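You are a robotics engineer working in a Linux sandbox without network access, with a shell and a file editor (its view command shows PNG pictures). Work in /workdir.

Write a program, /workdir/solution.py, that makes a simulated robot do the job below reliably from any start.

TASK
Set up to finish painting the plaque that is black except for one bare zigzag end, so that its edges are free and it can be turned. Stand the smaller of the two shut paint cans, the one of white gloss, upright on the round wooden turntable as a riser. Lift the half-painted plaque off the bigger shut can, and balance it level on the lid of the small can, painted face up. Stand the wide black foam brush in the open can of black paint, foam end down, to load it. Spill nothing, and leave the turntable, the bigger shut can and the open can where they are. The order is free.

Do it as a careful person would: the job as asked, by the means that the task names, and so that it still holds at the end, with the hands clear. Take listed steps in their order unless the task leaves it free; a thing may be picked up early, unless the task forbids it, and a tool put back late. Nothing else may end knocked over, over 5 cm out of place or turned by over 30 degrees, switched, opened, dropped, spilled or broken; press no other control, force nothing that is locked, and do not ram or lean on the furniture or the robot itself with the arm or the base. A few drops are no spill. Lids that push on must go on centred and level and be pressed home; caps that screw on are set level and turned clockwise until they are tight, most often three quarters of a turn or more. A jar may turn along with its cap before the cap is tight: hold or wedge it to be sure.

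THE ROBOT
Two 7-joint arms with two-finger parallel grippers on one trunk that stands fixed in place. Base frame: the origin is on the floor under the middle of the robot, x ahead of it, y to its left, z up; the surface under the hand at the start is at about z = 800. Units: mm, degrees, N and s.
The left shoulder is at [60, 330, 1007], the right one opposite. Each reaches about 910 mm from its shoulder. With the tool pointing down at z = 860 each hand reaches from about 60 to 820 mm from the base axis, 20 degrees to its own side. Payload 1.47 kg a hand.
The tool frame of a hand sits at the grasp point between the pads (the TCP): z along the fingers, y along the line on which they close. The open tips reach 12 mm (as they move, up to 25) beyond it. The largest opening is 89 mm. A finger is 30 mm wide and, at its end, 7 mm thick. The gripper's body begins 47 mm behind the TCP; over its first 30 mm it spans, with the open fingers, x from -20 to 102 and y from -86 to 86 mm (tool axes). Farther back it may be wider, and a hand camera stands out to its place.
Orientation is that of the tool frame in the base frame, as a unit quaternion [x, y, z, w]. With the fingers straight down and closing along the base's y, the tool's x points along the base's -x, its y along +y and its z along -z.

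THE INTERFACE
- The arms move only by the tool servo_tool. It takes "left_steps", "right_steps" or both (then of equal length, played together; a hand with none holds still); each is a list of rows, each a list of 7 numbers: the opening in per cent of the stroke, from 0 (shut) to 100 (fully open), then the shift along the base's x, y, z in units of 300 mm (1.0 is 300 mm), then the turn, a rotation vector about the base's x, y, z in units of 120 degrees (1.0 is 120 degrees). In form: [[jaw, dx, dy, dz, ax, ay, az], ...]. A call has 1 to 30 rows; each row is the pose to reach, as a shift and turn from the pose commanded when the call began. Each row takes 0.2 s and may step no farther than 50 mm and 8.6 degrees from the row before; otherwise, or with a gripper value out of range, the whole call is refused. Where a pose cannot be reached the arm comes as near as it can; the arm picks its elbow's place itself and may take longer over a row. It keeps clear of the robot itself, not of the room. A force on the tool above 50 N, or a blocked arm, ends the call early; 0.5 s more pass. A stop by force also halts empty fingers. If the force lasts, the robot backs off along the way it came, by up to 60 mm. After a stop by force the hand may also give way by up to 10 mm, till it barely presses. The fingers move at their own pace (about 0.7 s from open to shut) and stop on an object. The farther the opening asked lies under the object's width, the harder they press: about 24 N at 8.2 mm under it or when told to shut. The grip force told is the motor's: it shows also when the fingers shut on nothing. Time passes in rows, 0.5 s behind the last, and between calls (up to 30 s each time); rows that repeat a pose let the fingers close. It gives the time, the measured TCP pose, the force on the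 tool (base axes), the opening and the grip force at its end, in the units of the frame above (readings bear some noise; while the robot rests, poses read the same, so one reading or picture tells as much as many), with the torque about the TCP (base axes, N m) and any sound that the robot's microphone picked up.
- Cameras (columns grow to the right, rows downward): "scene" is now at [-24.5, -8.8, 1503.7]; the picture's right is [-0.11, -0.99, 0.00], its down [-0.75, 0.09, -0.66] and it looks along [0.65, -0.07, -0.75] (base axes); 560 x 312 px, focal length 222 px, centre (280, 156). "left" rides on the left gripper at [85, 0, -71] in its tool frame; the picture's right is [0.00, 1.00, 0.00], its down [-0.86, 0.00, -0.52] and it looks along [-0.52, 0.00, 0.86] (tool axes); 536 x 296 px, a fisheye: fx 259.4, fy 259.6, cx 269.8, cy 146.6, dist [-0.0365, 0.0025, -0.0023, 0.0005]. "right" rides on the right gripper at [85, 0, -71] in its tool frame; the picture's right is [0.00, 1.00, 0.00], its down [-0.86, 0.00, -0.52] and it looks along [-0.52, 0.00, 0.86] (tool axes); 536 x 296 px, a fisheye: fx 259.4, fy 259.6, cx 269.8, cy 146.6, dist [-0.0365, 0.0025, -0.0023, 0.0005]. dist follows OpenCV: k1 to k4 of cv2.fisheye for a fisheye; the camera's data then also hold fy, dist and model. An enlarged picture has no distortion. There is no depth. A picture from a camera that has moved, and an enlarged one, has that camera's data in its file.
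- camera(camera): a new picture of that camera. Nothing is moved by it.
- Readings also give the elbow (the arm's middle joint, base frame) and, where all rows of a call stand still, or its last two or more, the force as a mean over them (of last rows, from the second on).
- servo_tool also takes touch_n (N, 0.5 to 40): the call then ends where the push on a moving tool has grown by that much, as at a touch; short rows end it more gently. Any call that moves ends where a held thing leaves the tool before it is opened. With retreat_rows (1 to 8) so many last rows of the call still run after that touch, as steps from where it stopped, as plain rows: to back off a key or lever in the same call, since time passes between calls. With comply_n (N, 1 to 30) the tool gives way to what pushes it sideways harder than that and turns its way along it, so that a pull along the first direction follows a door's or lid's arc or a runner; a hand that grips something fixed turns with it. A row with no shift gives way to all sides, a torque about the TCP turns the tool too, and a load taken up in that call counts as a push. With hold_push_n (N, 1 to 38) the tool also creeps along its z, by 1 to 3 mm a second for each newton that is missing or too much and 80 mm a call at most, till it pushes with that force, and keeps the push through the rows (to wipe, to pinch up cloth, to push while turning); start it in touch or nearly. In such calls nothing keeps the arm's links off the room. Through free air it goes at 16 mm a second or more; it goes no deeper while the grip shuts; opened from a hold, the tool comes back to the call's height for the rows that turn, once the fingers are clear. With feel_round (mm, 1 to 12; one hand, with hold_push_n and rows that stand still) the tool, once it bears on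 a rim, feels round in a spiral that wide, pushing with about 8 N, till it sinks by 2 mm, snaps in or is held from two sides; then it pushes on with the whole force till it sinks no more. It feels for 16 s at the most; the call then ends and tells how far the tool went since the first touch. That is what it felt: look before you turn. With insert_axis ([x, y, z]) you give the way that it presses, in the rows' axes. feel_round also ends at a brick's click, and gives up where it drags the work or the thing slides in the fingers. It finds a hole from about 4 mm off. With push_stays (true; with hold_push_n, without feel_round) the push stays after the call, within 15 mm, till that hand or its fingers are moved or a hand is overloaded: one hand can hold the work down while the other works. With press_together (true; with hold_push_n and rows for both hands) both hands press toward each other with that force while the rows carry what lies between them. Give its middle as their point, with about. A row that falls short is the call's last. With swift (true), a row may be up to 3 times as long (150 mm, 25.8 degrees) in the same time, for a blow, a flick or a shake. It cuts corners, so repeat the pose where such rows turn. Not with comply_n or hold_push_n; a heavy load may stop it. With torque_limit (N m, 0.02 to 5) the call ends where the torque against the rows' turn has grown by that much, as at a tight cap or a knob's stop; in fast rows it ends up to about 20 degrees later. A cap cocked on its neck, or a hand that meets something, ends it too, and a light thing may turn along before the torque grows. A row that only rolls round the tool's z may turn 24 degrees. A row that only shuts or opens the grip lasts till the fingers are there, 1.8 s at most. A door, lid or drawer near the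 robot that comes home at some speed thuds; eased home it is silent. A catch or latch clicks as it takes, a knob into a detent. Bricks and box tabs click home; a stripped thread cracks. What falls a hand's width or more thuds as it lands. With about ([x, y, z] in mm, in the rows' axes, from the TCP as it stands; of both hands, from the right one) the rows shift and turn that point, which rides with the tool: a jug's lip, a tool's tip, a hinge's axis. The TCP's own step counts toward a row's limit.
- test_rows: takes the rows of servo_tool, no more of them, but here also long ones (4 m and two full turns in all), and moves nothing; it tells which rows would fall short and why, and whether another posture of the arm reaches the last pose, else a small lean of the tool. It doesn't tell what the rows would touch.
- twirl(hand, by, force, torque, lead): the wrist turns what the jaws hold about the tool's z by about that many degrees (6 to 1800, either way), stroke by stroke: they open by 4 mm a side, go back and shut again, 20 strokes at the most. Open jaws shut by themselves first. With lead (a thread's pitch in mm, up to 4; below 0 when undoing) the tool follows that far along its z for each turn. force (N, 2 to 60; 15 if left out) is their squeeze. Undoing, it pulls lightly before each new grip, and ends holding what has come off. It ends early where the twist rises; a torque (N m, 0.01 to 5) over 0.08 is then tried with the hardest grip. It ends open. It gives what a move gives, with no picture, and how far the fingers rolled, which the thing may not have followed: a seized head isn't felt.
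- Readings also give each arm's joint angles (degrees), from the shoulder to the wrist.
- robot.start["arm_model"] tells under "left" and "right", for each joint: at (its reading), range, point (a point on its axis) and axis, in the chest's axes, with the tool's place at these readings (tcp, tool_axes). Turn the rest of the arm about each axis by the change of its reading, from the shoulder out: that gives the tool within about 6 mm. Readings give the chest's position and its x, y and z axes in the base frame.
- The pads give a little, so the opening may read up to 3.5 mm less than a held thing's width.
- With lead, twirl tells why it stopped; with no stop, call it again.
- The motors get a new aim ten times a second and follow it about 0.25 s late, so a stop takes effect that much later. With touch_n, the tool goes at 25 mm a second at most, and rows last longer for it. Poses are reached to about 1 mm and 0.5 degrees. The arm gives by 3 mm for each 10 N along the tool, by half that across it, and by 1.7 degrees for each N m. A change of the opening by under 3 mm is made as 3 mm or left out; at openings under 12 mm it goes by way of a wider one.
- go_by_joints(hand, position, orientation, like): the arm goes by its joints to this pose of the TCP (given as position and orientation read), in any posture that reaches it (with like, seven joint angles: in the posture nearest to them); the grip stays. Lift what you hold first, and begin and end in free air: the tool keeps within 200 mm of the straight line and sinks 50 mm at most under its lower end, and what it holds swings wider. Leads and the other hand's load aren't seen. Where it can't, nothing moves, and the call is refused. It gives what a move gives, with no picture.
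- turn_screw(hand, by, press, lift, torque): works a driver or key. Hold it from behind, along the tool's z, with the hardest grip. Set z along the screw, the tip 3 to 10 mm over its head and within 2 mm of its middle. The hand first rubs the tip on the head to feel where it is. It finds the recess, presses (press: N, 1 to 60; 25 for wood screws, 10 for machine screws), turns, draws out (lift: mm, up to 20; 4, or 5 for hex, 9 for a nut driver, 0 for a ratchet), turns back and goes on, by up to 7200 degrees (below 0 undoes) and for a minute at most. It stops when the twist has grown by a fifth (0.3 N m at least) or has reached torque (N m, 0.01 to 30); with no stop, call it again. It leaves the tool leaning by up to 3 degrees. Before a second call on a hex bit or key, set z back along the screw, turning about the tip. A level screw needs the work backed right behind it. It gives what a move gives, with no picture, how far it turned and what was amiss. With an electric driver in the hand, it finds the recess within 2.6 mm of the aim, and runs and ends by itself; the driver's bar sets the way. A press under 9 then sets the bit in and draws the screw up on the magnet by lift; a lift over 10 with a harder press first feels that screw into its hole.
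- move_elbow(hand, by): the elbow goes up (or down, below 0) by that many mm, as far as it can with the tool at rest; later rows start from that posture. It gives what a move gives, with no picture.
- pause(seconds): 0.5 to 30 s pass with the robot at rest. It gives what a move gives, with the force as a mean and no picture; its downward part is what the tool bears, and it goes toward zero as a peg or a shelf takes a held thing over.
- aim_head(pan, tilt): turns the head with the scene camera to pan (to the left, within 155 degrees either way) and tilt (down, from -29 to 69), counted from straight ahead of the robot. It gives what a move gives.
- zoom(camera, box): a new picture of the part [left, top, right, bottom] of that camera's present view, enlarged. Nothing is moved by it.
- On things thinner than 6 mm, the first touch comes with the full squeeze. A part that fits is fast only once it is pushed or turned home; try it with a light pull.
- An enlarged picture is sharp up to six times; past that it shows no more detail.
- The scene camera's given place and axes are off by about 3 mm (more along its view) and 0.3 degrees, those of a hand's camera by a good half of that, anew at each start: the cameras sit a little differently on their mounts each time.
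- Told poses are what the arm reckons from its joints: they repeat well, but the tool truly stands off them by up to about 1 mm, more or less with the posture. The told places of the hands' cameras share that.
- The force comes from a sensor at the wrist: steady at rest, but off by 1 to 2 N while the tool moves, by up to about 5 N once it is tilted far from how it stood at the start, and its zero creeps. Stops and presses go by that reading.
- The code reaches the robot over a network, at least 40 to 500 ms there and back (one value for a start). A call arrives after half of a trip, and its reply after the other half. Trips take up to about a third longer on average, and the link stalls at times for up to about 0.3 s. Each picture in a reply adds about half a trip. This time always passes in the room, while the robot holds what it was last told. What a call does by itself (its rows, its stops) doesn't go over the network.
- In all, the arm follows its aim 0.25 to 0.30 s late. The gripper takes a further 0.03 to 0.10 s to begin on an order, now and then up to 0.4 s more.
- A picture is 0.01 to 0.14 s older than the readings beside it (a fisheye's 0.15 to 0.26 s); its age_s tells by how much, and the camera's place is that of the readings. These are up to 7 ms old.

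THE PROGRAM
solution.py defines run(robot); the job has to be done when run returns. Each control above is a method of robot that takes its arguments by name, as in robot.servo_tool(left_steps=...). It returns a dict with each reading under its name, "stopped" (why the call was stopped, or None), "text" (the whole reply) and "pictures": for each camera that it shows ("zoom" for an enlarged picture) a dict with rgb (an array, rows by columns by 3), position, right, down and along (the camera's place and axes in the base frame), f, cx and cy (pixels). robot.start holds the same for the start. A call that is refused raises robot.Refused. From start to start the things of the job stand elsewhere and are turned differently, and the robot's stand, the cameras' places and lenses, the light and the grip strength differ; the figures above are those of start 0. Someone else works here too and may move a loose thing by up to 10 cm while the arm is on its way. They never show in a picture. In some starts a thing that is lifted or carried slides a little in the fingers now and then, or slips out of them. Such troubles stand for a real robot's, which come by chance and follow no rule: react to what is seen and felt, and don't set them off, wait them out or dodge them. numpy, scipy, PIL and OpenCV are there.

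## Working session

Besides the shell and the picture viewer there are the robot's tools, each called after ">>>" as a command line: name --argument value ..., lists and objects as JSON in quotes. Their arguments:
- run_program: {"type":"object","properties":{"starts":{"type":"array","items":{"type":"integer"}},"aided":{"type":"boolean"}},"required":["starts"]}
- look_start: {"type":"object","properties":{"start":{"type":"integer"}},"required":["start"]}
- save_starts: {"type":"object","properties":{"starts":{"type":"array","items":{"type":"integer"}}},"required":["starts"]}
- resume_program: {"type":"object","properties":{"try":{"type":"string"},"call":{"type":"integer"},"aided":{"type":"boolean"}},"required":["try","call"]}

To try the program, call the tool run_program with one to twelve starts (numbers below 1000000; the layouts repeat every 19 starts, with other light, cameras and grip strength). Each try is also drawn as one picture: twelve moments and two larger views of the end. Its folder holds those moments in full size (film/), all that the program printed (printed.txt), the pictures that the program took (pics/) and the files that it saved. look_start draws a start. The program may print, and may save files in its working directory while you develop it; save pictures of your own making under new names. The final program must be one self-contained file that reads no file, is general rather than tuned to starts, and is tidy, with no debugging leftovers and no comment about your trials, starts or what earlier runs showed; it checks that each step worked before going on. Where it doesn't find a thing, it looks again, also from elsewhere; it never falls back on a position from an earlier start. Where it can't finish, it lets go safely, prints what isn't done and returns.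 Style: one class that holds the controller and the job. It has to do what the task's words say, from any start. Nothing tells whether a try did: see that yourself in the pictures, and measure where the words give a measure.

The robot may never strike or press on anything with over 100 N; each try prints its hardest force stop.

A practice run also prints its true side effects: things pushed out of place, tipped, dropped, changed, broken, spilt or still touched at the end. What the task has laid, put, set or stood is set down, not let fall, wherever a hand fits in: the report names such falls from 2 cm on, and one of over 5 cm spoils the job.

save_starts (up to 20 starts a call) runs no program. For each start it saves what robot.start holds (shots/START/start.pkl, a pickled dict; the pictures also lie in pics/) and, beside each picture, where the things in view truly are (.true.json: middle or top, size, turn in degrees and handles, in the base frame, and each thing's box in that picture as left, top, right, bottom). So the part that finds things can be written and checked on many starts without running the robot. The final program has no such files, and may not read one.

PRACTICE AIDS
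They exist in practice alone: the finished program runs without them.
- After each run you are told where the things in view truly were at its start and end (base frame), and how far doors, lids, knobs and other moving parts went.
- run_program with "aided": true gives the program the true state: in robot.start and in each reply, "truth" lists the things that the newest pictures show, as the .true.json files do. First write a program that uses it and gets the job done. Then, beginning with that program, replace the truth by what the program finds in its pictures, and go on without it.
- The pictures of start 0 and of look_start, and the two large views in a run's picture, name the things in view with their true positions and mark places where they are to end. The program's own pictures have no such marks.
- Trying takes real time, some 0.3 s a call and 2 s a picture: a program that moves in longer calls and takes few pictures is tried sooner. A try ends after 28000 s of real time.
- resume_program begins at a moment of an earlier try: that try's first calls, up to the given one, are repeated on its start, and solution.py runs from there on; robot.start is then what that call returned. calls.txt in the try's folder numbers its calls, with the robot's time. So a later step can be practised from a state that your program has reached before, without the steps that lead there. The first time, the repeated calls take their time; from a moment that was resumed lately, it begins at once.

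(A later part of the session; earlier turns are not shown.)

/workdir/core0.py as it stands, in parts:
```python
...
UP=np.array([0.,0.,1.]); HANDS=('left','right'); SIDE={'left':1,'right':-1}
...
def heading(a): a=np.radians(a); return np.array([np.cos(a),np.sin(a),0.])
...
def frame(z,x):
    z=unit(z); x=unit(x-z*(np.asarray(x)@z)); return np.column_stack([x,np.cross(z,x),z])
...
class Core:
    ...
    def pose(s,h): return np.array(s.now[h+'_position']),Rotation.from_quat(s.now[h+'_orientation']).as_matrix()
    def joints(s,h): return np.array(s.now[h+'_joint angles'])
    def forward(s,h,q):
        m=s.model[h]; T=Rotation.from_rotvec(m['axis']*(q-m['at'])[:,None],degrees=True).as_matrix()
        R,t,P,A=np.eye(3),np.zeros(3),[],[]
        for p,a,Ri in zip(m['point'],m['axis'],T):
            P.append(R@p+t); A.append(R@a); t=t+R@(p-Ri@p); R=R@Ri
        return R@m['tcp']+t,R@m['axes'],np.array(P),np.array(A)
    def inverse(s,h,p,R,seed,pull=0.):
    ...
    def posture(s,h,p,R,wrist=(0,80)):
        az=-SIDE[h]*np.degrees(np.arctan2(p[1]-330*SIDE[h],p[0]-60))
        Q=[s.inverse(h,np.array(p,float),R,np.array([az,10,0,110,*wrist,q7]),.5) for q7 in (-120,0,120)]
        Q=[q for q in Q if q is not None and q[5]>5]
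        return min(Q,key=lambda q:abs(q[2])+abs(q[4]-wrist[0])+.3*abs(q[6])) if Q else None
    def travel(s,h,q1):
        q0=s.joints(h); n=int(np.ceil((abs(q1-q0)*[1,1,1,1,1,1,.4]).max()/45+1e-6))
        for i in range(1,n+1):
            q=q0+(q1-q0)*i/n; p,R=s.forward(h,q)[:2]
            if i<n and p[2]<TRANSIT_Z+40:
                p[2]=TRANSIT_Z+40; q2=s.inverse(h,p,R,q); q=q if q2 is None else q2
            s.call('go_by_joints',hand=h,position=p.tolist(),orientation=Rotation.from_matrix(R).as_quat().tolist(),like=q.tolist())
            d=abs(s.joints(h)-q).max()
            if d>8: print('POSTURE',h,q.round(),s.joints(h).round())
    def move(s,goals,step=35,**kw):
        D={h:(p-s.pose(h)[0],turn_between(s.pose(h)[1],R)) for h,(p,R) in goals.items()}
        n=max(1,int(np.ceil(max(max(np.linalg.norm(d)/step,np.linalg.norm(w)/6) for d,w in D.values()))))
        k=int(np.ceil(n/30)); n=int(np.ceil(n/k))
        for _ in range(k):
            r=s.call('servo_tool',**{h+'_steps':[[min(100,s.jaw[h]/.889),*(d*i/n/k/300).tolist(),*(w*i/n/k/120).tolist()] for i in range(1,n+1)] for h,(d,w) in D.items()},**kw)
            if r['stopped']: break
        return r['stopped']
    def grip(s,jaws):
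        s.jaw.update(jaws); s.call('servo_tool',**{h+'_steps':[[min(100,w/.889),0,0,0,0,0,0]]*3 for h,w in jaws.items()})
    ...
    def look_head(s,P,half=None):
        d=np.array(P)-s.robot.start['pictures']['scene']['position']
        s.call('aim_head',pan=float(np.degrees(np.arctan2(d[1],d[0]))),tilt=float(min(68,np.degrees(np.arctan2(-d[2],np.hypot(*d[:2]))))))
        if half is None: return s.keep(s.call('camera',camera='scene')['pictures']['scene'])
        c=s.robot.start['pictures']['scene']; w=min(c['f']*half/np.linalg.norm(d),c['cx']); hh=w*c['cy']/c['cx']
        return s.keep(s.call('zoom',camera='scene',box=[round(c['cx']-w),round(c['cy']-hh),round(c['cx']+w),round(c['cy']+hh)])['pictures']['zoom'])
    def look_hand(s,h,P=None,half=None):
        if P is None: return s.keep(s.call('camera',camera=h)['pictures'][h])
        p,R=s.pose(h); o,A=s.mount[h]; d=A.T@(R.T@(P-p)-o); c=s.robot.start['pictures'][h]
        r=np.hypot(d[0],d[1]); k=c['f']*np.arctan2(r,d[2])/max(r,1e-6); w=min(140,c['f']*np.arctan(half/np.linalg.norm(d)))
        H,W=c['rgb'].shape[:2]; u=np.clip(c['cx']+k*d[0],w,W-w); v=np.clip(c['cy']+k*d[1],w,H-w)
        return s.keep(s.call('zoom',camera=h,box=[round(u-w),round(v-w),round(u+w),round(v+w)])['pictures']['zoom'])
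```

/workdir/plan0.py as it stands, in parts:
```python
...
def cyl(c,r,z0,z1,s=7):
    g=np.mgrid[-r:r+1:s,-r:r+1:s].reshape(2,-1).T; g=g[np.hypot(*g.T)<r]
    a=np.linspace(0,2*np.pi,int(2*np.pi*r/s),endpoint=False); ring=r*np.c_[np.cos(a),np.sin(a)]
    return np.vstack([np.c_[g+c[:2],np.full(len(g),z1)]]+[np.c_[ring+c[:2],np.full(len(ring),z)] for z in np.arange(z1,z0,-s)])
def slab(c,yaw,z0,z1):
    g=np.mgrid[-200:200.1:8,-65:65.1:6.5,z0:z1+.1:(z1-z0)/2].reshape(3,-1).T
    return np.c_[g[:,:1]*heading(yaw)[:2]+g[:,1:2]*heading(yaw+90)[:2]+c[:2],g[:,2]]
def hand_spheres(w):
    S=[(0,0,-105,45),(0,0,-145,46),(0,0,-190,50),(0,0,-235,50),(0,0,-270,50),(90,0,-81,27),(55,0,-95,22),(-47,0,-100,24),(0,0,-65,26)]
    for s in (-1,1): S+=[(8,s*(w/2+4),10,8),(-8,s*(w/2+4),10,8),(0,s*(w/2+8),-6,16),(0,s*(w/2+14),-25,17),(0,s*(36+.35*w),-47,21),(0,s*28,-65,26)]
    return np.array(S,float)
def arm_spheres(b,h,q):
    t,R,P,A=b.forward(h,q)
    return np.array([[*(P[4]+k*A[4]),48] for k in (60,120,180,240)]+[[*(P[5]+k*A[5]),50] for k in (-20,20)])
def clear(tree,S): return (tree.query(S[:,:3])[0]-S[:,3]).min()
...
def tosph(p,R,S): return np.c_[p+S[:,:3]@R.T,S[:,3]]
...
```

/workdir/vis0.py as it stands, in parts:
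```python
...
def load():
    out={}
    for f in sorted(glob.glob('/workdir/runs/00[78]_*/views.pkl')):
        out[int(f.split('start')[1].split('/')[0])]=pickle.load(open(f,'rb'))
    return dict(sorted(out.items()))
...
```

```bash
cd /workdir && cat > t3.py <<'E'
from plan0 import *
DD=load(); b=Core(types.SimpleNamespace(start=DD[3]['start']))
for toe in (0,12,20):
  for x,y in ((330,-30),(330,70),(380,-30),(380,70)):
    for h in HANDS:
        sd=SIDE[h]; z=heading(-sd*(90-toe)); R=frame(z,[-1,0,0]); q=np.array([-18,6,-4,155,70,97,108.])*[1,1,1,1,1,1,1]
        out=[]
        for name,p in (('stage',[x,y+sd*240,1080]),('pre',[x,y+sd*240,921]),('grip',[x,y+sd*162,921]),('put',[x+254,y-259+sd*162,941]),('back',[x+254-50,y-259+sd*235,941])):
            p=np.array(p,float); az=-sd*np.degrees(np.arctan2(p[1]-247*z[1]-330*sd,p[0]-247*z[0]-60))
            Q=b.inverse(h,p,R,np.array([az,10,0,130,70,97,108.]),.5)
            if Q is None: out.append(name+' None'); continue
            t,_,P,A=b.forward(h,Q)
            out.append(f'{name} d{np.linalg.norm(P[4]-P[0]):.0f} z{P[4][2]:.0f} q4={Q[3]:.0f}')
        print(toe,x,y,h,' | '.join(out))
E
python3 t3.py
```

```text
0 330 -30 left stage d281 z1134 q4=152 | pre d279 z994 q4=153 | grip d253 z993 q4=158 | put d520 z999 q4=97 | back d453 z1004 q4=115
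0 330 -30 right stage d316 z1137 q4=145 | pre d310 z993 q4=147 | grip d271 z993 q4=154 | put d595 z992 q4=70 | back d608 z993 q4=64
0 330 70 left stage d344 z1139 q4=139 | pre d336 z993 q4=141 | grip d289 z994 q4=151 | put d489 z1000 q4=105 | back d434 z1004 q4=119
0 330 70 right stage d262 z1131 q4=156 | pre d262 z993 q4=156 | grip d248 z993 q4=159 | put d544 z997 q4=89 | back d545 z999 q4=89
0 380 -30 left stage d321 z1134 q4=144 | pre d320 z992 q4=144 | grip d298 z992 q4=149 | put d561 z994 q4=84 | back d496 z1000 q4=104
0 380 -30 right stage d351 z1136 q4=138 | pre d348 z992 q4=139 | grip d314 z992 q4=146 | put d629 z982 q4=51 | back d637 z982 q4=45
0 380 70 left stage d376 z1137 q4=133 | pre d371 z992 q4=134 | grip d330 z992 q4=143 | put d533 z996 q4=93 | back d479 z1001 q4=108
0 380 70 right stage d305 z1132 q4=147 | pre d307 z992 q4=147 | grip d294 z992 q4=150 | put d582 z991 q4=75 | back d580 z994 q4=76
12 330 -30 left stage d230 z1129 q4=162 | pre d231 z994 q4=162 | grip d203 z994 q4=168 | put d487 z1005 q4=106 | back d416 z1008 q4=124
12 330 -30 right stage d269 z1134 q4=155 | pre d266 z994 q4=155 | grip d222 z994 q4=164 | put d549 z996 q4=88 | back d564 z996 q4=82
12 330 70 left stage d300 z1136 q4=149 | pre d294 z994 q4=150 | grip d243 z994 q4=160 | put d451 z1005 q4=115 | back d390 z1008 q4=129
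12 330 70 right stage d210 z1125 q4=166 | pre d213 z994 q4=166 | grip d200 z994 q4=168 | put d495 z1000 q4=104 | back d499 z1002 q4=103
12 380 -30 left stage d270 z1131 q4=155 | pre d272 z993 q4=154 | grip d250 z993 q4=159 | put d528 z1001 q4=94 | back d459 z1005 q4=113
12 380 -30 right stage d302 z1133 q4=148 | pre d302 z993 q4=148 | grip d265 z993 q4=156 | put d583 z990 q4=75 | back d594 z991 q4=71
12 380 70 left stage d329 z1135 q4=143 | pre d326 z992 q4=143 | grip d282 z993 q4=152 | put d494 z1002 q4=104 | back d436 z1005 q4=119
12 380 70 right stage d255 z1129 q4=158 | pre d258 z993 q4=157 | grip d247 z994 q4=159 | put d534 z996 q4=92 | back d533 z998 q4=93
20 330 -30 left stage d195 z1123 q4=169 | pre d198 z994 q4=169 | grip d170 z994 q4=174 | put d471 z1009 q4=110 | back d396 z1011 q4=128
20 330 -30 right stage d236 z1130 q4=161 | pre d235 z994 q4=162 | grip d189 z994 q4=170 | put d517 z998 q4=98 | back d534 z998 q4=93
20 330 70 left stage d268 z1134 q4=155 | pre d264 z994 q4=156 | grip d210 z994 q4=166 | put d429 z1008 q4=121 | back d365 z1010 q4=135
20 330 70 right stage d174 z1119 q4=173 | pre d180 z994 q4=172 | grip d170 z995 q4=174 | put d463 z1002 q4=112 | back d467 z1003 q4=111
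20 380 -30 left stage d236 z1128 q4=161 | pre d239 z994 q4=161 | grip d218 z994 q4=165 | put d511 z1006 q4=99 | back d439 z1009 q4=118
20 380 -30 right stage d269 z1131 q4=155 | pre d270 z993 q4=155 | grip d232 z994 q4=162 | put d551 z994 q4=87 | back d563 z994 q4=83
20 380 70 left stage d296 z1133 q4=149 | pre d295 z993 q4=150 | grip d249 z994 q4=159 | put d473 z1006 q4=110 | back d411 z1008 q4=125
20 380 70 right stage d221 z1126 q4=164 | pre d225 z994 q4=163 | grip d218 z994 q4=165 | put d502 z999 q4=102 | back d501 z1000 q4=102
```

```bash
cd /workdir && cat > solution.py <<'E'
import sys,pickle,os; sys.path.insert(0,'/workdir')
from plan0 import *
class J(Core):
    T={}; n=0
    def call(s,n,**k):
        r=Core.call(s,n,**k); s.n+=1
        for t in r.get('truth') or []:
            o=s.T.get(t['name']); s.T[t['name']]=t
            if t['name'] in ('white enamel can','wide foam brush','half-painted plaque','black enamel can','varnish can'):
                c=np.array(t['centre']); held=s.held.get(t['name'])
                if held:
                    p,R=s.pose(held); loc=R.T@(c-p); rel=s.rel.get(t['name'])
                    if rel is None or np.linalg.norm(loc-rel)>2.2: print(f'  [{s.n} {n} t={r["t"]}] in hand',t['name'],loc,t['yaw'],t['tilt'],'w',s.now[held+'_width'],'z',c[2]); s.rel[t['name']]=loc
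                elif o and np.linalg.norm(c-o['centre'])>2: print(f'  [{s.n} {n} t={r["t"]}] moved',t['name'],o['centre'],c,t['yaw'],t['tilt'],'L',s.pose('left')[0],'R',s.pose('right')[0])
        if r['stopped']: print(f'  [{s.n} {n}] stopped',str(r['stopped'])[:150])
        for l in r['text'].split('\n'):
            if 'sound' in l or 'heard' in l: print(f'  [{s.n}]',l)
        return r
    def P(s,n): t=s.T[n]; return np.array(t.get('centre',t.get('top')))
    def tree(s,skip=None):
        pl=s.P('half-painted plaque'); v=s.P('varnish can'); tt=s.P('turntable'); o=v-[330,-30,0]; o[2]=0; c=s.P('white enamel can')
        P=[cyl(v,55.5,800,911),cyl(tt,127,800,867),cyl(s.P('black enamel can'),55.5,800,909),cyl(o+[575,395,0],55,800,895),cyl(o+[525,515,0],40,800,905),cyl(o+[550,680,0],38,800,1043),o+np.linspace([525,500,860],[525,450,1010],30),slab(pl,90,pl[2]-10,pl[2]+9)]
        return cKDTree(np.vstack(P))
    def ends(s,c,out=162): return {h:(c+[0,SIDE[h]*out,0],frame([0,-SIDE[h],0],[-1,0,0])) for h in HANDS}
    def stage(s,h):
        p,R=s.ends(s.P('half-painted plaque'),245)[h]; s.jaw[h]=49
        s.travel(h,s.inverse(h,np.r_[p[:2],1080],R,np.array([-18,6,-4,150,70,97,108.]),.5)); s.move({h:(p,R)})
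    def can(s):
        c=s.P('white enamel can'); pl=s.P('half-painted plaque'); shift=0
        if abs(c[0]-pl[0])<120 and pl[1]-c[1]<255:
            shift=260-(pl[1]-c[1]); s.stage('left'); p,R=s.ends(pl)['left']; s.move({'left':(p,R)}); s.grip({'left':0}); s.move({'left':(p+[0,shift,1.5],R)},step=15); print('shift',shift,s.now['left_force'])
        for i in range(3):
            c=s.P('white enamel can'); tr=s.tree(); S=hand_spheres(89)
            yaw=max(range(-180,1,15),key=lambda y:min(25,min(clear(tr,tosph(np.r_[c[:2],z],frame(-UP,heading(y)),S)) for z in range(846,1000,15)))-abs(y+90)*.02); R=frame(-UP,heading(yaw))
            if i==0: s.travel('right',s.posture('right',np.r_[c[:2],1080],R))
            s.move({'right':(np.r_[c[:2],1000],R)}); s.look_hand('right')
            if np.linalg.norm(s.P('white enamel can')-c)>3: continue
            s.move({'right':(np.r_[c[:2],905],R)}); s.look_hand('right')
            if np.linalg.norm(s.P('white enamel can')-c)<3: break
        s.move({'right':(np.r_[c[:2],846],R)},step=15); s.grip({'right':0}); s.held['white enamel can']='right'
        s.move({'right':(np.r_[c[:2],925],R)},step=25); tt=s.P('turntable')
        for f in (.33,.66,1): s.move({'right':(np.r_[(c+(tt-c)*f)[:2],925],R)})
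        s.move({'right':(np.r_[tt[:2],912],R)}); s.move({'right':(np.r_[tt[:2],895],R)},step=3,touch_n=4); s.held.clear(); s.grip({'right':89}); s.move({'right':(np.r_[tt[:2],1080],R)})
        s.travel('right',PARK); s.look_head([500,-100,850])
        if shift:
            p,R=s.ends(pl)['left']; s.move({'left':(p,R)},step=15); s.grip({'left':49}); s.move({'left':s.ends(pl,245)['left']}); s.staged=True
    def plaque(s):
        for h in HANDS:
            if h=='right' or not s.staged: s.stage(h)
        s.look_head([500,-100,850]); pl=s.P('half-painted plaque'); s.move(s.ends(pl,245)); s.move(s.ends(pl),step=20); s.grip({'left':0,'right':0}); s.held['half-painted plaque']='left'
        c=s.P('white enamel can'); s.move(s.ends(np.r_[pl[:2],965]),step=15)
        for f in (.33,.66,1): s.move(s.ends(np.r_[(pl+(c-pl)*f)[:2],965]),step=25)
        s.move(s.ends(np.r_[c[:2],950])); s.move(s.ends(np.r_[c[:2],936]),step=2,touch_n=3); s.held.clear(); s.grip({'left':49,'right':49})
        z=s.pose('left')[0][2]; s.move(s.ends(np.r_[c[0]-40,c[1],z],240),step=20); s.move(s.ends(np.r_[c[0]-90,c[1],1080],240))
        for h in HANDS: s.travel(h,PARK)
        s.look_head([500,-100,850])
    def grasp(s):
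        t=s.T['wide foam brush']; c=s.P('wide foam brush'); h=heading(t['yaw']); tr=s.tree(); S=hand_spheres(35); R=frame(-UP,-h)
        f=lambda d:min(25,min(clear(tr,tosph(np.r_[(c-d*h)[:2],z],R,S)) for z in range(826,1000,15)))
        d=max(range(10,70,10),key=lambda d:f(d)-.05*abs(d-50))
        head=min(tr.query(np.r_[(c+a*h+b*np.cross(UP,h))[:2],z])[0] for a in (55,120) for b in (-38,0,38) for z in range(880,1000,10))
        return d,min(f(d),head-5)
    def brush(s):
        for i in range(3):
            c=s.P('wide foam brush'); h=heading(s.T['wide foam brush']['yaw']); d,_=s.grasp(); R=frame(-UP,-h); g=c-d*h; s.jaw['left']=35
            q=s.posture('left',np.r_[g[:2],1080],R)
            if q is None: print('no posture'); return
            if i==0: s.travel('left',q)
            s.move({'left':(np.r_[g[:2],1000],R)}); s.look_hand('left')
            if np.linalg.norm(s.P('wide foam brush')-c)>3: continue
            s.move({'left':(np.r_[g[:2],880],R)}); s.look_hand('left')
            if np.linalg.norm(s.P('wide foam brush')-c)<3: break
        s.move({'left':(np.r_[g[:2],826.5],R)},step=15); s.grip({'left':0}); s.look_head([650,150,850]); s.held['wide foam brush']='left'
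        s.move({'left':(np.r_[g[:2],900],R)},step=25); s.move({'left':(np.r_[g[:2],1100],R)})
        can=s.P('black enamel can'); tr=s.tree(); best=(-99,); L=121+d; l=np.radians(12)
        for az in range(-75,76,15):
            a=heading(az); up=UP*np.cos(l)+a*np.sin(l); R=frame(a*np.cos(l)-UP*np.sin(l),up); p=np.r_[can[:2],807]-a*15+L*up-19*R[:,2]
            azs=-np.degrees(np.arctan2(p[1]-330,p[0]-60)); q=s.inverse('left',p+[0,0,140],R,np.array([azs,30,0,80,0,10,0]),.5); q2=None if q is None else s.inverse('left',p,R,q)
            if q2 is None or abs(q[4])>60: continue
            sc=min(50,clear(tr,np.vstack([tosph(p,R,hand_spheres(11)[:5]),arm_spheres(s,'left',q2)])))-.1*abs(az+azs)
            if sc>best[0]: best=(sc,az,q,p,R,a,up)
        sc,az,q,p,R,a,up=best; print('insert',round(sc),az,q)
        s.travel('left',q); s.look_head([650,150,850]); s.move({'left':(p+32*UP+85*up,R)}); print(s.joints('left'))
        s.move({'left':(p+32*UP,R)},step=10,touch_n=3); s.move({'left':(p-8*UP,R)},step=5,touch_n=2); print('end',s.pose('left')[0]-p,s.joints('left'))
        s.held.clear(); s.grip({'left':50}); p=s.pose('left')[0]-110*R[:,2]; s.move({'left':(p,R)}); s.move({'left':(np.r_[p[:2],1120],R)}); s.travel('left',PARK); s.look_head([500,-100,850])
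def run(robot):
    s=J(robot); s.held={}; s.rel={}; s.staged=False; s.T={t['name']:t for t in robot.start['truth']}
    for h in HANDS: s.travel(h,PARK)
    s.look_head([500,-100,850]); s.look_hand('right')
    if 'white enamel can' not in s.T: s.travel('right',s.posture('right',[330,-570,1200],frame(-UP,heading(-90)))); s.look_hand('right'); s.travel('right',PARK)
    first=s.grasp()[1]>10; print('brush first',first,s.grasp())
    if first: s.brush()
    s.can(); s.plaque()
    if not first: s.brush()
E
echo ok
```

```text
ok
```

>>> run_program --starts '[0,1,2,7,9,15]' --aided true

```text
start 0: the program crashed; ended at 30 s after 22 calls; force stops 0; side effects: foam brush is still touched; picture: runs/009_start0/film.png
truly, at the start (base frame, mm): white enamel can middle [345.0, -580.0, 836.0], turned 34.0 degrees; turntable top [634.0, -239.0, 857.0], turned -90.0 degrees; half-painted plaque middle [380.0, 20.0, 921.0], turned -90.0 degrees; white enamel can lid middle [345.0, -580.0, 872.0], turned 34.0 degrees; wide foam brush middle [634.0, 52.0, 809.0], turned -82.0 degrees; black enamel can middle [841.0, 406.0, 854.0], turned 153.0 degrees; varnish can middle [380.0, 20.0, 854.0], turned -90.0 degrees
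truly, at the end (base frame, mm): white enamel can middle [345.0, -580.0, 836.0], turned 34.0 degrees; turntable top [634.0, -239.0, 857.0], turned -90.0 degrees; half-painted plaque middle [380.0, 20.0, 921.0], turned -90.0 degrees; white enamel can lid middle [345.0, -580.0, 872.0], turned 34.0 degrees; wide foam brush middle [635.0, 52.0, 1084.0], turned -82.0 degrees; black enamel can middle [841.0, 406.0, 854.0], turned 153.0 degrees; wide foam brush head middle [647.0, -30.0, 1087.0]; varnish can middle [380.0, 20.0, 854.0], turned -90.0 degrees; sanding block middle [350.0, -900.0, 815.0], turned -90.0 degrees; turntable tray middle [634.0, -239.0, 851.0], turned to 0.1 degrees (shut 0.0, open 360.0); rinsing tub middle [625.0, 445.0, 847.0], turned -90.0 degrees; painting turntable middle [634.0, -239.0, 819.0], turned -90.0 degrees; bare plaque middle [585.0, -720.0, 809.0], turned -88.0 degrees
truly, parts that move: left table drawer slides from 0 (shut) to 320 (open) mm: 0 at the start, 0 to 0 on the way, 0 at the end; turntable tray turns from 0 (shut) to 360 (open) degrees: 0.1 at the start, 0.1 to 0.1 on the way, 0.1 at the end; middle table drawer slides from 0 (shut) to 320 (open) mm: 0 at the start, 0 to 0 on the way, 0 at the end
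brush first True (50, 25)
  [20 servo_tool t=27.5] in hand wide foam brush [-50.   1.  17.] -82.0 178 w 10.8 z 883.0
insert 48 30 [ 44.  55. -70.  88.   4.  -4.  48.]
Traceback (most recent call last):
  File "solution.py", line 92, in run
    if first: s.brush()
              ~~~~~~~^^
  File "solution.py", line 83, in brush
    s.travel('left',q); s.look_head([650,150,850]); s.move({'left':(p+32*UP+85*up,R)}); print(s.joints('left'))
    ~~~~~~~~^^^^^^^^^^
  File "/workdir/core0.py", line 56, in travel
    s.call('go_by_joints',hand=h,position=p.tolist(),orientation=Rotation.from_matrix(R).as_quat().tolist(),like=q.tolist())
    ~~~~~~^^^^^^^^^^^^^^^^^^^^^^^^^^^^^^^^^^^^^^^^^^^^^^^^^^^^^^^^^^^^^^^^^^^^^^^^^^^^^^^^^^^^^^^^^^^^^^^^^^^^^^^^^^^^^^^^^^
  File "solution.py", line 6, in call
    r=Core.call(s,n,**k); s.n+=1
  File "/workdir/core0.py", line 24, in call
    r=getattr(s.robot,n)(**k); s.now.update(r)
Refused: it found no way there; nothing moved

start 1: the program ran to its end; ended at 129 s after 81 calls; force stops 0; side effects: none; picture: runs/009_start1/film.png
truly, at the start (base frame, mm): white enamel can middle [227.0, -456.0, 836.0], turned -53.0 degrees; turntable top [584.0, -289.0, 857.0], turned -90.0 degrees; half-painted plaque middle [330.0, -30.0, 921.0], turned -90.0 degrees; white enamel can lid middle [227.0, -456.0, 872.0], turned -53.0 degrees; wide foam brush middle [491.0, 300.0, 808.0], turned 145.0 degrees; black enamel can middle [843.0, 359.0, 854.0], turned 147.0 degrees; varnish can middle [330.0, -30.0, 854.0], turned -90.0 degrees; turntable tray middle [584.0, -289.0, 851.0], turned to -0.0 degrees (shut 0.0, open 360.0); painting turntable middle [584.0, -289.0, 819.0], turned -90.0 degrees; wide foam brush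 head middle [423.0, 348.0, 811.0]; middle table drawer middle [410.0, -150.0, 701.0], slid to 0.0 (shut 0.0, open 320.0)
truly, at the end (base frame, mm): white enamel can middle [583.0, -289.0, 893.0], turned -55.0 degrees; turntable top [584.0, -289.0, 857.0], turned -90.0 degrees; half-painted plaque middle [584.0, -290.0, 942.0], turned -90.0 degrees; wide foam brush middle [874.0, 377.0, 905.0], turned -149.0 degrees; black enamel can middle [843.0, 359.0, 854.0], turned 147.0 degrees; lid middle [550.0, 680.0, 1035.0], turned -50.0 degrees; spirits bottle middle [550.0, 680.0, 921.0], turned -50.0 degrees; paint can key middle [350.0, 498.0, 803.0], turned -90.0 degrees; stir stick middle [260.0, 500.0, 802.0], turned -90.0 degrees; narrow foam brush middle [525.0, 479.0, 919.0], turned 90.0 degrees; brush pot middle [525.0, 515.0, 852.0], turned -90.0 degrees; bare plaque middle [535.0, -770.0, 809.0], turned -88.0 degrees; sanding block middle [300.0, -950.0, 815.0], turned -90.0 degrees
truly, parts that move: turntable tray turns from 0 (shut) to 360 (open) degrees: -0 at the start, -0.4 to -0 on the way, -0.4 at the end; middle table drawer slides from 0 (shut) to 320 (open) mm: 0 at the start, 0 to 0 on the way, 0 at the end; left table drawer slides from 0 (shut) to 320 (open) mm: 0 at the start, 0 to 0 on the way, 0 at the end; desk fan vanes turns from 0 (shut) to 180 (open) degrees: 0 at the start, 0 to 0 on the way, 0 at the end
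brush first True (60, np.float64(14.195676625499239))
POSTURE left [  8.   1.  -0.  97.   0.  82. -27.] [ -6.   1.  13.  97.  -0.  82. -27.]
  [20 servo_tool t=28.0] in hand wide foam brush [-60.  -0.  18.] 145.0 2 w 10.8 z 881.0
insert 47 30 [ 41.  45. -63.  81. -50.   7.  92.]
[ 38.  50. -63.  78. -46.   5.  91.]
end [ 0. -0. -8.] [ 47.  72. -79.  87. -40.  -7. 110.]
  [29 servo_tool t=46.3] moved wide foam brush [851.0, 364.0, 919.0] [874. 377. 905.] -149.0 53 L [847. 361. 980.] R [ 285. -653. 1135.]
  [44 servo_tool t=67.3] in hand white enamel can [0. 0. 9.] -55.0 0 w 72.8 z 916.0
  [49 servo_tool] stopped stopped in row 6 (right hand): the force on the tool changed by as much as was asked; the commanded pose now lies on the row's line, as far along as t
  [66 servo_tool t=102.7] in hand half-painted plaque [ -0.  -1. 163.] -90.0 0 w 18.8 z 965.0
  [71 servo_tool] stopped stopped in row 7 (left hand): the force on the tool changed by as much as was asked; the commanded pose now lies on the row's line, as far along as th

start 2: the program ran to its end; ended at 128 s after 84 calls; force stops 0; side effects: none; picture: runs/009_start2/film.png
truly, at the start (base frame, mm): white enamel can middle [375.0, -234.0, 836.0], turned -35.0 degrees; turntable top [584.0, -189.0, 857.0], turned -90.0 degrees; half-painted plaque middle [330.0, 70.0, 921.0], turned -90.0 degrees; white enamel can lid middle [375.0, -234.0, 872.0], turned -35.0 degrees; wide foam brush middle [536.0, 49.0, 808.0], turned -47.0 degrees; black enamel can middle [782.0, 161.0, 854.0], turned 116.0 degrees; varnish can middle [330.0, 70.0, 854.0], turned -90.0 degrees; turntable tray middle [584.0, -189.0, 851.0], turned to -0.0 degrees (shut 0.0, open 360.0)
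truly, at the end (base frame, mm): white enamel can middle [583.0, -190.0, 893.0], turned -40.0 degrees; half-painted plaque middle [579.0, -318.0, 896.0], turned -90.0 degrees; wide foam brush middle [818.0, 152.0, 906.0], turned 164.0 degrees; black enamel can middle [782.0, 161.0, 854.0], turned 116.0 degrees; stir stick middle [260.0, 600.0, 802.0], turned -90.0 degrees; paint can key middle [350.0, 598.0, 803.0], turned -90.0 degrees; narrow foam brush middle [525.0, 579.0, 919.0], turned 90.0 degrees; sanding block middle [300.0, -850.0, 815.0], turned -90.0 degrees; spirits bottle middle [550.0, 780.0, 921.0], turned -50.0 degrees; brush pot middle [525.0, 615.0, 852.0], turned -90.0 degrees; bare plaque middle [531.0, -693.0, 810.0], turned -89.0 degrees; rinsing tub middle [575.0, 495.0, 847.0], turned -90.0 degrees
truly, parts that move: turntable tray turns from 0 (shut) to 360 (open) degrees: -0 at the start, -0.1 to -0 on the way, 0 at the end; middle table drawer slides from 0 (shut) to 320 (open) mm: 0 at the start, 0 to 0 on the way, 0 at the end
brush first False (40, 8.017777878979748)
  [18 servo_tool t=25.6] in hand white enamel can [ 1.  0. 10.] -35.0 0 w 72.8 z 915.0
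  [23 servo_tool] stopped stopped in row 5 (right hand): the force on the tool changed by as much as was asked; the commanded pose now lies on the row's line, as far along as t
POSTURE right [-20.  -1.  -0.  94.   0.  87.  85.] [ -6.  -1. -15.  94.   0.  88.  85.]
  [41 servo_tool t=58.6] in hand half-painted plaque [ -0.  -0. 163.] -90.0 0 w 18.8 z 965.0
  [46 servo_tool] stopped stopped in row 7 (left hand): the force on the tool changed by as much as was asked; the commanded pose now lies on the row's line, as far along as th
  [67 servo_tool t=98.5] in hand wide foam brush [-60.   0.  17.] -47.0 2 w 10.7 z 883.0
  [68 servo_tool t=100.4] moved half-painted plaque [583.0, -190.0, 942.0] [ 579. -318.  896.] -90.0 27 L [ 495.   93. 1099.] R [ 286. -652. 1134.]
insert 50 -15 [ 10.  25.   1. 103.  -8. -26.   6.]
[ 11.  30.  -0.  99. -10. -27.   8.]
  [76 servo_tool t=115.8] in hand wide foam brush [-61.  -0.  15.] 164.0 79 w 10.7 z 917.0
end [ 0.  0. -8.] [ 12.  41.   0. 105.  -4. -44.   2.]
  [77 servo_tool t=117.5] moved wide foam brush [788.0, 160.0, 917.0] [818. 152. 906.] 164.0 52 L [786. 160. 980.] R [ 286. -652. 1134.]

start 7: the program ran to its end; ended at 134 s after 90 calls; force stops 0; side effects: none; picture: runs/009_start7/film.png
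truly, at the start (base frame, mm): white enamel can middle [350.0, -238.0, 836.0], turned 53.0 degrees; turntable top [634.0, -289.0, 857.0], turned -90.0 degrees; half-painted plaque middle [380.0, -30.0, 921.0], turned -90.0 degrees; white enamel can lid middle [350.0, -238.0, 872.0], turned 53.0 degrees; wide foam brush middle [616.0, 237.0, 808.0], turned 57.0 degrees; black enamel can middle [832.0, 166.0, 854.0], turned -107.0 degrees; varnish can middle [380.0, -30.0, 854.0], turned -90.0 degrees
truly, at the end (base frame, mm): white enamel can middle [636.0, -288.0, 893.0], turned 53.0 degrees; turntable top [634.0, -289.0, 857.0], turned -90.0 degrees; half-painted plaque middle [636.0, -288.0, 942.0], turned -90.0 degrees; wide foam brush middle [868.0, 158.0, 906.0], turned 167.0 degrees; black enamel can middle [832.0, 166.0, 854.0], turned -107.0 degrees; lid middle [600.0, 680.0, 1035.0], turned -50.0 degrees; stir stick middle [310.0, 500.0, 802.0], turned -90.0 degrees; paint can key middle [400.0, 498.0, 803.0], turned -90.0 degrees; spirits bottle middle [600.0, 680.0, 921.0], turned -50.0 degrees; narrow foam brush middle [575.0, 479.0, 919.0], turned 90.0 degrees; brush pot middle [575.0, 515.0, 852.0], turned -90.0 degrees; sanding block middle [350.0, -950.0, 815.0], turned -90.0 degrees
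truly, parts that move: turntable tray turns from 0 (shut) to 360 (open) degrees: -0 at the start, -0.3 to 0.4 on the way, 0.2 at the end; left table drawer slides from 0 (shut) to 320 (open) mm: 0 at the start, 0 to 0 on the way, 0 at the end; middle table drawer slides from 0 (shut) to 320 (open) mm: 0 at the start, 0 to 0 on the way, 0 at the end
brush first False (50, 1.1870081243022996)
  [15 servo_tool t=23.2] moved half-painted plaque [380.0, -31.0, 921.0] [380.  22. 921.] -90.0 0 L [380. 184. 922.] R [ 285. -652. 1134.]
shift 52.0 [1.3, -1.6, 0.6]
  [24 servo_tool t=33.7] in hand white enamel can [ 0.  1. 10.] 53.0 0 w 72.7 z 916.0
  [29 servo_tool] stopped stopped in row 6 (right hand): the force on the tool changed by as much as was asked; the commanded pose now lies on the row's line, as far along as t
  [30 servo_tool t=41.6] moved white enamel can [634.0, -290.0, 894.0] [ 636. -288.  893.] 53.0 0 L [380. 184. 923.] R [ 633. -289.  903.]
  [36 servo_tool t=50.0] moved half-painted plaque [380.0, 21.0, 921.0] [380. -31. 921.] -90.0 0 L [380. 131. 922.] R [ 286. -652. 1134.]
  [47 servo_tool t=65.6] in hand half-painted plaque [ -1.   1. 162.] -90.0 0 w 18.7 z 965.0
  [49 servo_tool t=68.9] in hand half-painted plaque [ -0.  -1. 163.] -90.0 0 w 18.7 z 965.0
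  [52 servo_tool] stopped stopped in row 7 (left hand): the force on the tool changed by as much as was asked; the commanded pose now lies on the row's line, as far along as th
POSTURE left [-19.  -1.  -1.  93.  -0.  88. -37.] [-30.  -1.  10.  93.  -0.  88. -36.]
  [73 servo_tool t=104.3] in hand wide foam brush [-50.   0.  19.] 57.0 2 w 10.8 z 881.0
insert 50 -15 [  6.  34.   4.  90. -13. -22.   9.]
[  8.  39.   2.  85. -11. -22.   8.]
end [-0.  0. -8.] [  9.  49.   0.  91.  -9. -38.   5.]
  [83 servo_tool t=122.3] moved wide foam brush [841.0, 164.0, 917.0] [868. 158. 906.] 167.0 53 L [834. 166. 969.] R [ 285. -653. 1134.]

start 9: the program ran to its end; ended at 145 s after 90 calls; force stops 0; side effects: none; picture: runs/009_start9/film.png
truly, at the start (base frame, mm): white enamel can middle [310.0, -218.0, 836.0], turned -87.0 degrees; turntable top [584.0, -289.0, 857.0], turned -90.0 degrees; half-painted plaque middle [330.0, -30.0, 921.0], turned -90.0 degrees; white enamel can lid middle [310.0, -218.0, 872.0], turned -87.0 degrees; wide foam brush middle [508.0, 26.0, 808.0], turned 31.0 degrees; black enamel can middle [860.0, 275.0, 854.0], turned -54.0 degrees; varnish can middle [330.0, -30.0, 854.0], turned -90.0 degrees; turntable tray middle [584.0, -289.0, 851.0], turned to -0.0 degrees (shut 0.0, open 360.0); wide foam brush head middle [579.0, 69.0, 811.0]
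truly, at the end (base frame, mm): white enamel can middle [584.0, -289.0, 893.0], turned -87.0 degrees; turntable top [584.0, -289.0, 857.0], turned -90.0 degrees; half-painted plaque middle [584.0, -289.0, 942.0], turned -90.0 degrees; wide foam brush middle [895.0, 285.0, 905.0], turned -164.0 degrees; black enamel can middle [860.0, 275.0, 854.0], turned -54.0 degrees; lid middle [550.0, 680.0, 1035.0], turned -50.0 degrees; spirits bottle middle [550.0, 680.0, 921.0], turned -50.0 degrees; paint can key middle [350.0, 498.0, 803.0], turned -90.0 degrees; stir stick middle [260.0, 500.0, 802.0], turned -90.0 degrees; narrow foam brush middle [525.0, 479.0, 919.0], turned 90.0 degrees; brush pot middle [525.0, 515.0, 852.0], turned -90.0 degrees; bare plaque middle [535.0, -770.0, 809.0], turned -88.0 degrees; sanding block middle [300.0, -950.0, 815.0], turned -90.0 degrees
truly, parts that move: turntable tray turns from 0 (shut) to 360 (open) degrees: -0 at the start, -0.2 to 0.3 on the way, 0.3 at the end; left table drawer slides from 0 (shut) to 320 (open) mm: 0 at the start, 0 to 0 on the way, 0 at the end; middle table drawer slides from 0 (shut) to 320 (open) mm: 0 at the start, 0 to 0 on the way, 0 at the end; desk fan vanes turns from 0 (shut) to 180 (open) degrees: 0 at the start, 0 to 0 on the way, 0 at the end
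brush first False (10, np.float64(0.5482029358675717))
  [15 servo_tool t=25.8] moved half-painted plaque [330.0, -30.0, 921.0] [330.  41. 922.] -90.0 1 L [330. 205. 923.] R [ 286. -652. 1134.]
shift 72.0 [0.0, -0.5, -1.3]
  [24 servo_tool t=38.3] in hand white enamel can [ 1. -0. 10.] -87.0 0 w 74.4 z 915.0
  [29 servo_tool] stopped stopped in row 6 (right hand): the force on the tool changed by as much as was asked; the commanded pose now lies on the row's line, as far along as t
POSTURE right [-20.  -3.  -5.  96.   1.  87.  79.] [ -2.  -3. -23.  96.   0.  87.  80.]
  [36 servo_tool t=57.2] moved half-painted plaque [330.0, 41.0, 921.0] [329. -32. 921.] -90.0 0 L [330. 131. 921.] R [ 286. -652. 1135.]
  [47 servo_tool t=74.5] in hand half-painted plaque [ -0.   0. 161.] -90.0 0 w 18.7 z 965.0
  [52 servo_tool] stopped stopped in row 8 (right hand): the force on the tool changed by as much as was asked; the commanded pose now lies on the row's line, as far along as t
  [73 servo_tool t=114.9] in hand wide foam brush [-10.  -0.  19.] 31.0 1 w 10.8 z 882.0
insert 28 15 [ 46.  54. -54.  85.  39. -13.   7.]
[ 43.  59. -53.  80.  39. -13.   9.]
end [ 1. -0. -7.] [ 41.  68. -45.  84.  40. -26.  13.]
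  [83 servo_tool t=133.7] moved wide foam brush [870.0, 277.0, 918.0] [895. 285. 905.] -164.0 52 L [854. 273. 931.] R [ 286. -652. 1134.]

start 15: the program ran to its end; ended at 146 s after 90 calls; force stops 0; side effects: none; picture: runs/009_start15/film.png
truly, at the start (base frame, mm): white enamel can middle [304.0, -180.0, 836.0], turned 40.0 degrees; turntable top [584.0, -289.0, 857.0], turned -90.0 degrees; half-painted plaque middle [330.0, -30.0, 921.0], turned -90.0 degrees; white enamel can lid middle [304.0, -180.0, 872.0], turned 40.0 degrees; wide foam brush middle [541.0, -32.0, 808.0], turned -118.0 degrees; black enamel can middle [845.0, 97.0, 854.0], turned -152.0 degrees; varnish can middle [330.0, -30.0, 854.0], turned -90.0 degrees; turntable tray middle [584.0, -289.0, 851.0], turned to -0.0 degrees (shut 0.0, open 360.0); wide foam brush head middle [502.0, -106.0, 811.0]; painting turntable middle [584.0, -289.0, 819.0], turned -90.0 degrees
truly, at the end (base frame, mm): white enamel can middle [588.0, -291.0, 893.0], turned 39.0 degrees; turntable top [584.0, -289.0, 857.0], turned -90.0 degrees; half-painted plaque middle [587.0, -291.0, 942.0], turned -90.0 degrees; wide foam brush middle [880.0, 85.0, 905.0], turned 162.0 degrees; black enamel can middle [845.0, 97.0, 854.0], turned -152.0 degrees; spirits bottle middle [550.0, 680.0, 921.0], turned -50.0 degrees; paint can key middle [350.0, 498.0, 803.0], turned -90.0 degrees; stir stick middle [260.0, 500.0, 802.0], turned -90.0 degrees; narrow foam brush middle [525.0, 479.0, 919.0], turned 90.0 degrees; brush pot middle [525.0, 515.0, 852.0], turned -90.0 degrees; bare plaque middle [535.0, -770.0, 809.0], turned -88.0 degrees; sanding block middle [300.0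, -950.0, 815.0], turned -90.0 degrees
truly, parts that move: turntable tray turns from 0 (shut) to 360 (open) degrees: -0 at the start, -0.5 to -0 on the way, -0.4 at the end; middle table drawer slides from 0 (shut) to 320 (open) mm: 0 at the start, 0 to 0 on the way, 0 at the end; left table drawer slides from 0 (shut) to 320 (open) mm: 0 at the start, 0 to 0 on the way, 0 at the end; desk fan vanes turns from 0 (shut) to 180 (open) degrees: 0 at the start, 0 to 0 on the way, 0 at the end
brush first True (50, 20.468034986060673)
POSTURE left [-10.   6.  -1.  84.  -0.  90.  65.] [-19.   6.   8.  84.  -1.  90.  66.]
  [20 servo_tool t=29.0] in hand wide foam brush [-49.  -0.  17.] -118.0 2 w 10.8 z 883.0
insert 50 -15 [ 20.  40.  -3.  80.   6. -18.  -3.]
POSTURE left [ 20.  40.  -3.  80.   6. -18.  -3.] [ 22.  40.  -8.  80.  -0. -18.   5.]
[ 20.  46.  -6.  75.  -1. -18.   6.]
end [ 0. -0. -8.] [ 22.  54.  -8.  81.   2. -33.   5.]
  [30 servo_tool t=47.3] moved wide foam brush [853.0, 94.0, 919.0] [880.  85. 905.] 162.0 53 L [847.  96. 971.] R [ 286. -652. 1135.]
POSTURE left [-28.  -3.  -3. 107.   1.  50.  24.] [-18.  -3. -13. 107.   0.  50.  24.]
  [43 servo_tool t=70.2] moved half-painted plaque [330.0, -30.0, 921.0] [331.  81. 921.] -90.0 0 L [330. 243. 922.] R [ 286. -652. 1135.]
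shift 110.0 [-0.1, -0.8, -1.2]
  [52 servo_tool t=82.7] in hand white enamel can [ 0. -1.  9.] 39.0 0 w 72.4 z 916.0
  [57 servo_tool] stopped stopped in row 6 (right hand): the force on the tool changed by as much as was asked; the commanded pose now lies on the row's line, as far along as t
  [58 servo_tool t=91.7] moved white enamel can [584.0, -289.0, 894.0] [ 587. -291.  893.] 39.0 0 L [330. 243. 921.] R [ 584. -288.  902.]
  [64 servo_tool t=102.2] moved half-painted plaque [331.0, 81.0, 921.0] [332. -30. 921.] -90.0 0 L [330. 132. 922.] R [ 286. -652. 1134.]
  [75 servo_tool t=119.9] in hand half-painted plaque [ -1.  -1. 162.] -90.0 0 w 18.9 z 965.0
  [80 servo_tool] stopped stopped in row 8 (right hand): the force on the tool changed by as much as was asked; the commanded pose now lies on the row's line, as far along as t
```

```bash
cd /workdir && python3 - <<'E'
s=open('core0.py').read()
s=s.replace("""            s.call('go_by_joints',hand=h,position=p.tolist(),orientation=Rotation.from_matrix(R).as_quat().tolist(),like=q.tolist())
""","""            try: s.call('go_by_joints',hand=h,position=p.tolist(),orientation=Rotation.from_matrix(R).as_quat().tolist(),like=q.tolist())
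            except s.robot.Refused as e: print('REFUSED',q.round(),s.joints(h).round()); s.move({h:(p,R)})
""").replace("if d>8: print('POSTURE'","if d>25: print('POSTURE'")
open('core0.py','w').write(s)
s=open('solution.py').read()
s=s.replace("if r['stopped']: print","if r['stopped'] and 'as much as was asked' not in r['stopped']: print")
s=s.replace("first=s.grasp()[1]>10; print('brush first',first,s.grasp())","""a=s.grasp()[1]; t=s.T['half-painted plaque']; s.T['half-painted plaque']=dict(t,centre=s.P('turntable')+[0,0,85]); b=s.grasp()[1]; s.T['half-painted plaque']=t
    first=a>=b; print('brush first',first,round(a),round(b))""")
s=s.replace("sc=min(50,","sc=min(35,").replace("-.1*abs(az+azs)","-.1*abs(q[2])-.1*abs(q[4])")
s=s.replace("s.move({'left':(p-8*UP,R)},step=5,touch_n=2); print('end',s.pose('left')[0]-p,s.joints('left'))","""l=np.radians(19); up=UP*np.cos(l)+a*np.sin(l); R=frame(a*np.cos(l)-UP*np.sin(l),up); p=np.r_[can[:2],804]+L*up-19*R[:,2]; s.move({'left':(p,R)},step=5,touch_n=2); print('end',s.pose('left')[0]-p,s.now['left_force'])""")
s=s.replace("print(s.joints('left'))","pass")
s=s.replace("if rel is None or np.linalg.norm(loc-rel)>2.2: print","if rel is None: s.rel[t['name']]=loc\n                    elif np.linalg.norm(loc-rel)>2.5: print")
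open('solution.py','w').write(s)
E
```

```text
(no output)
```

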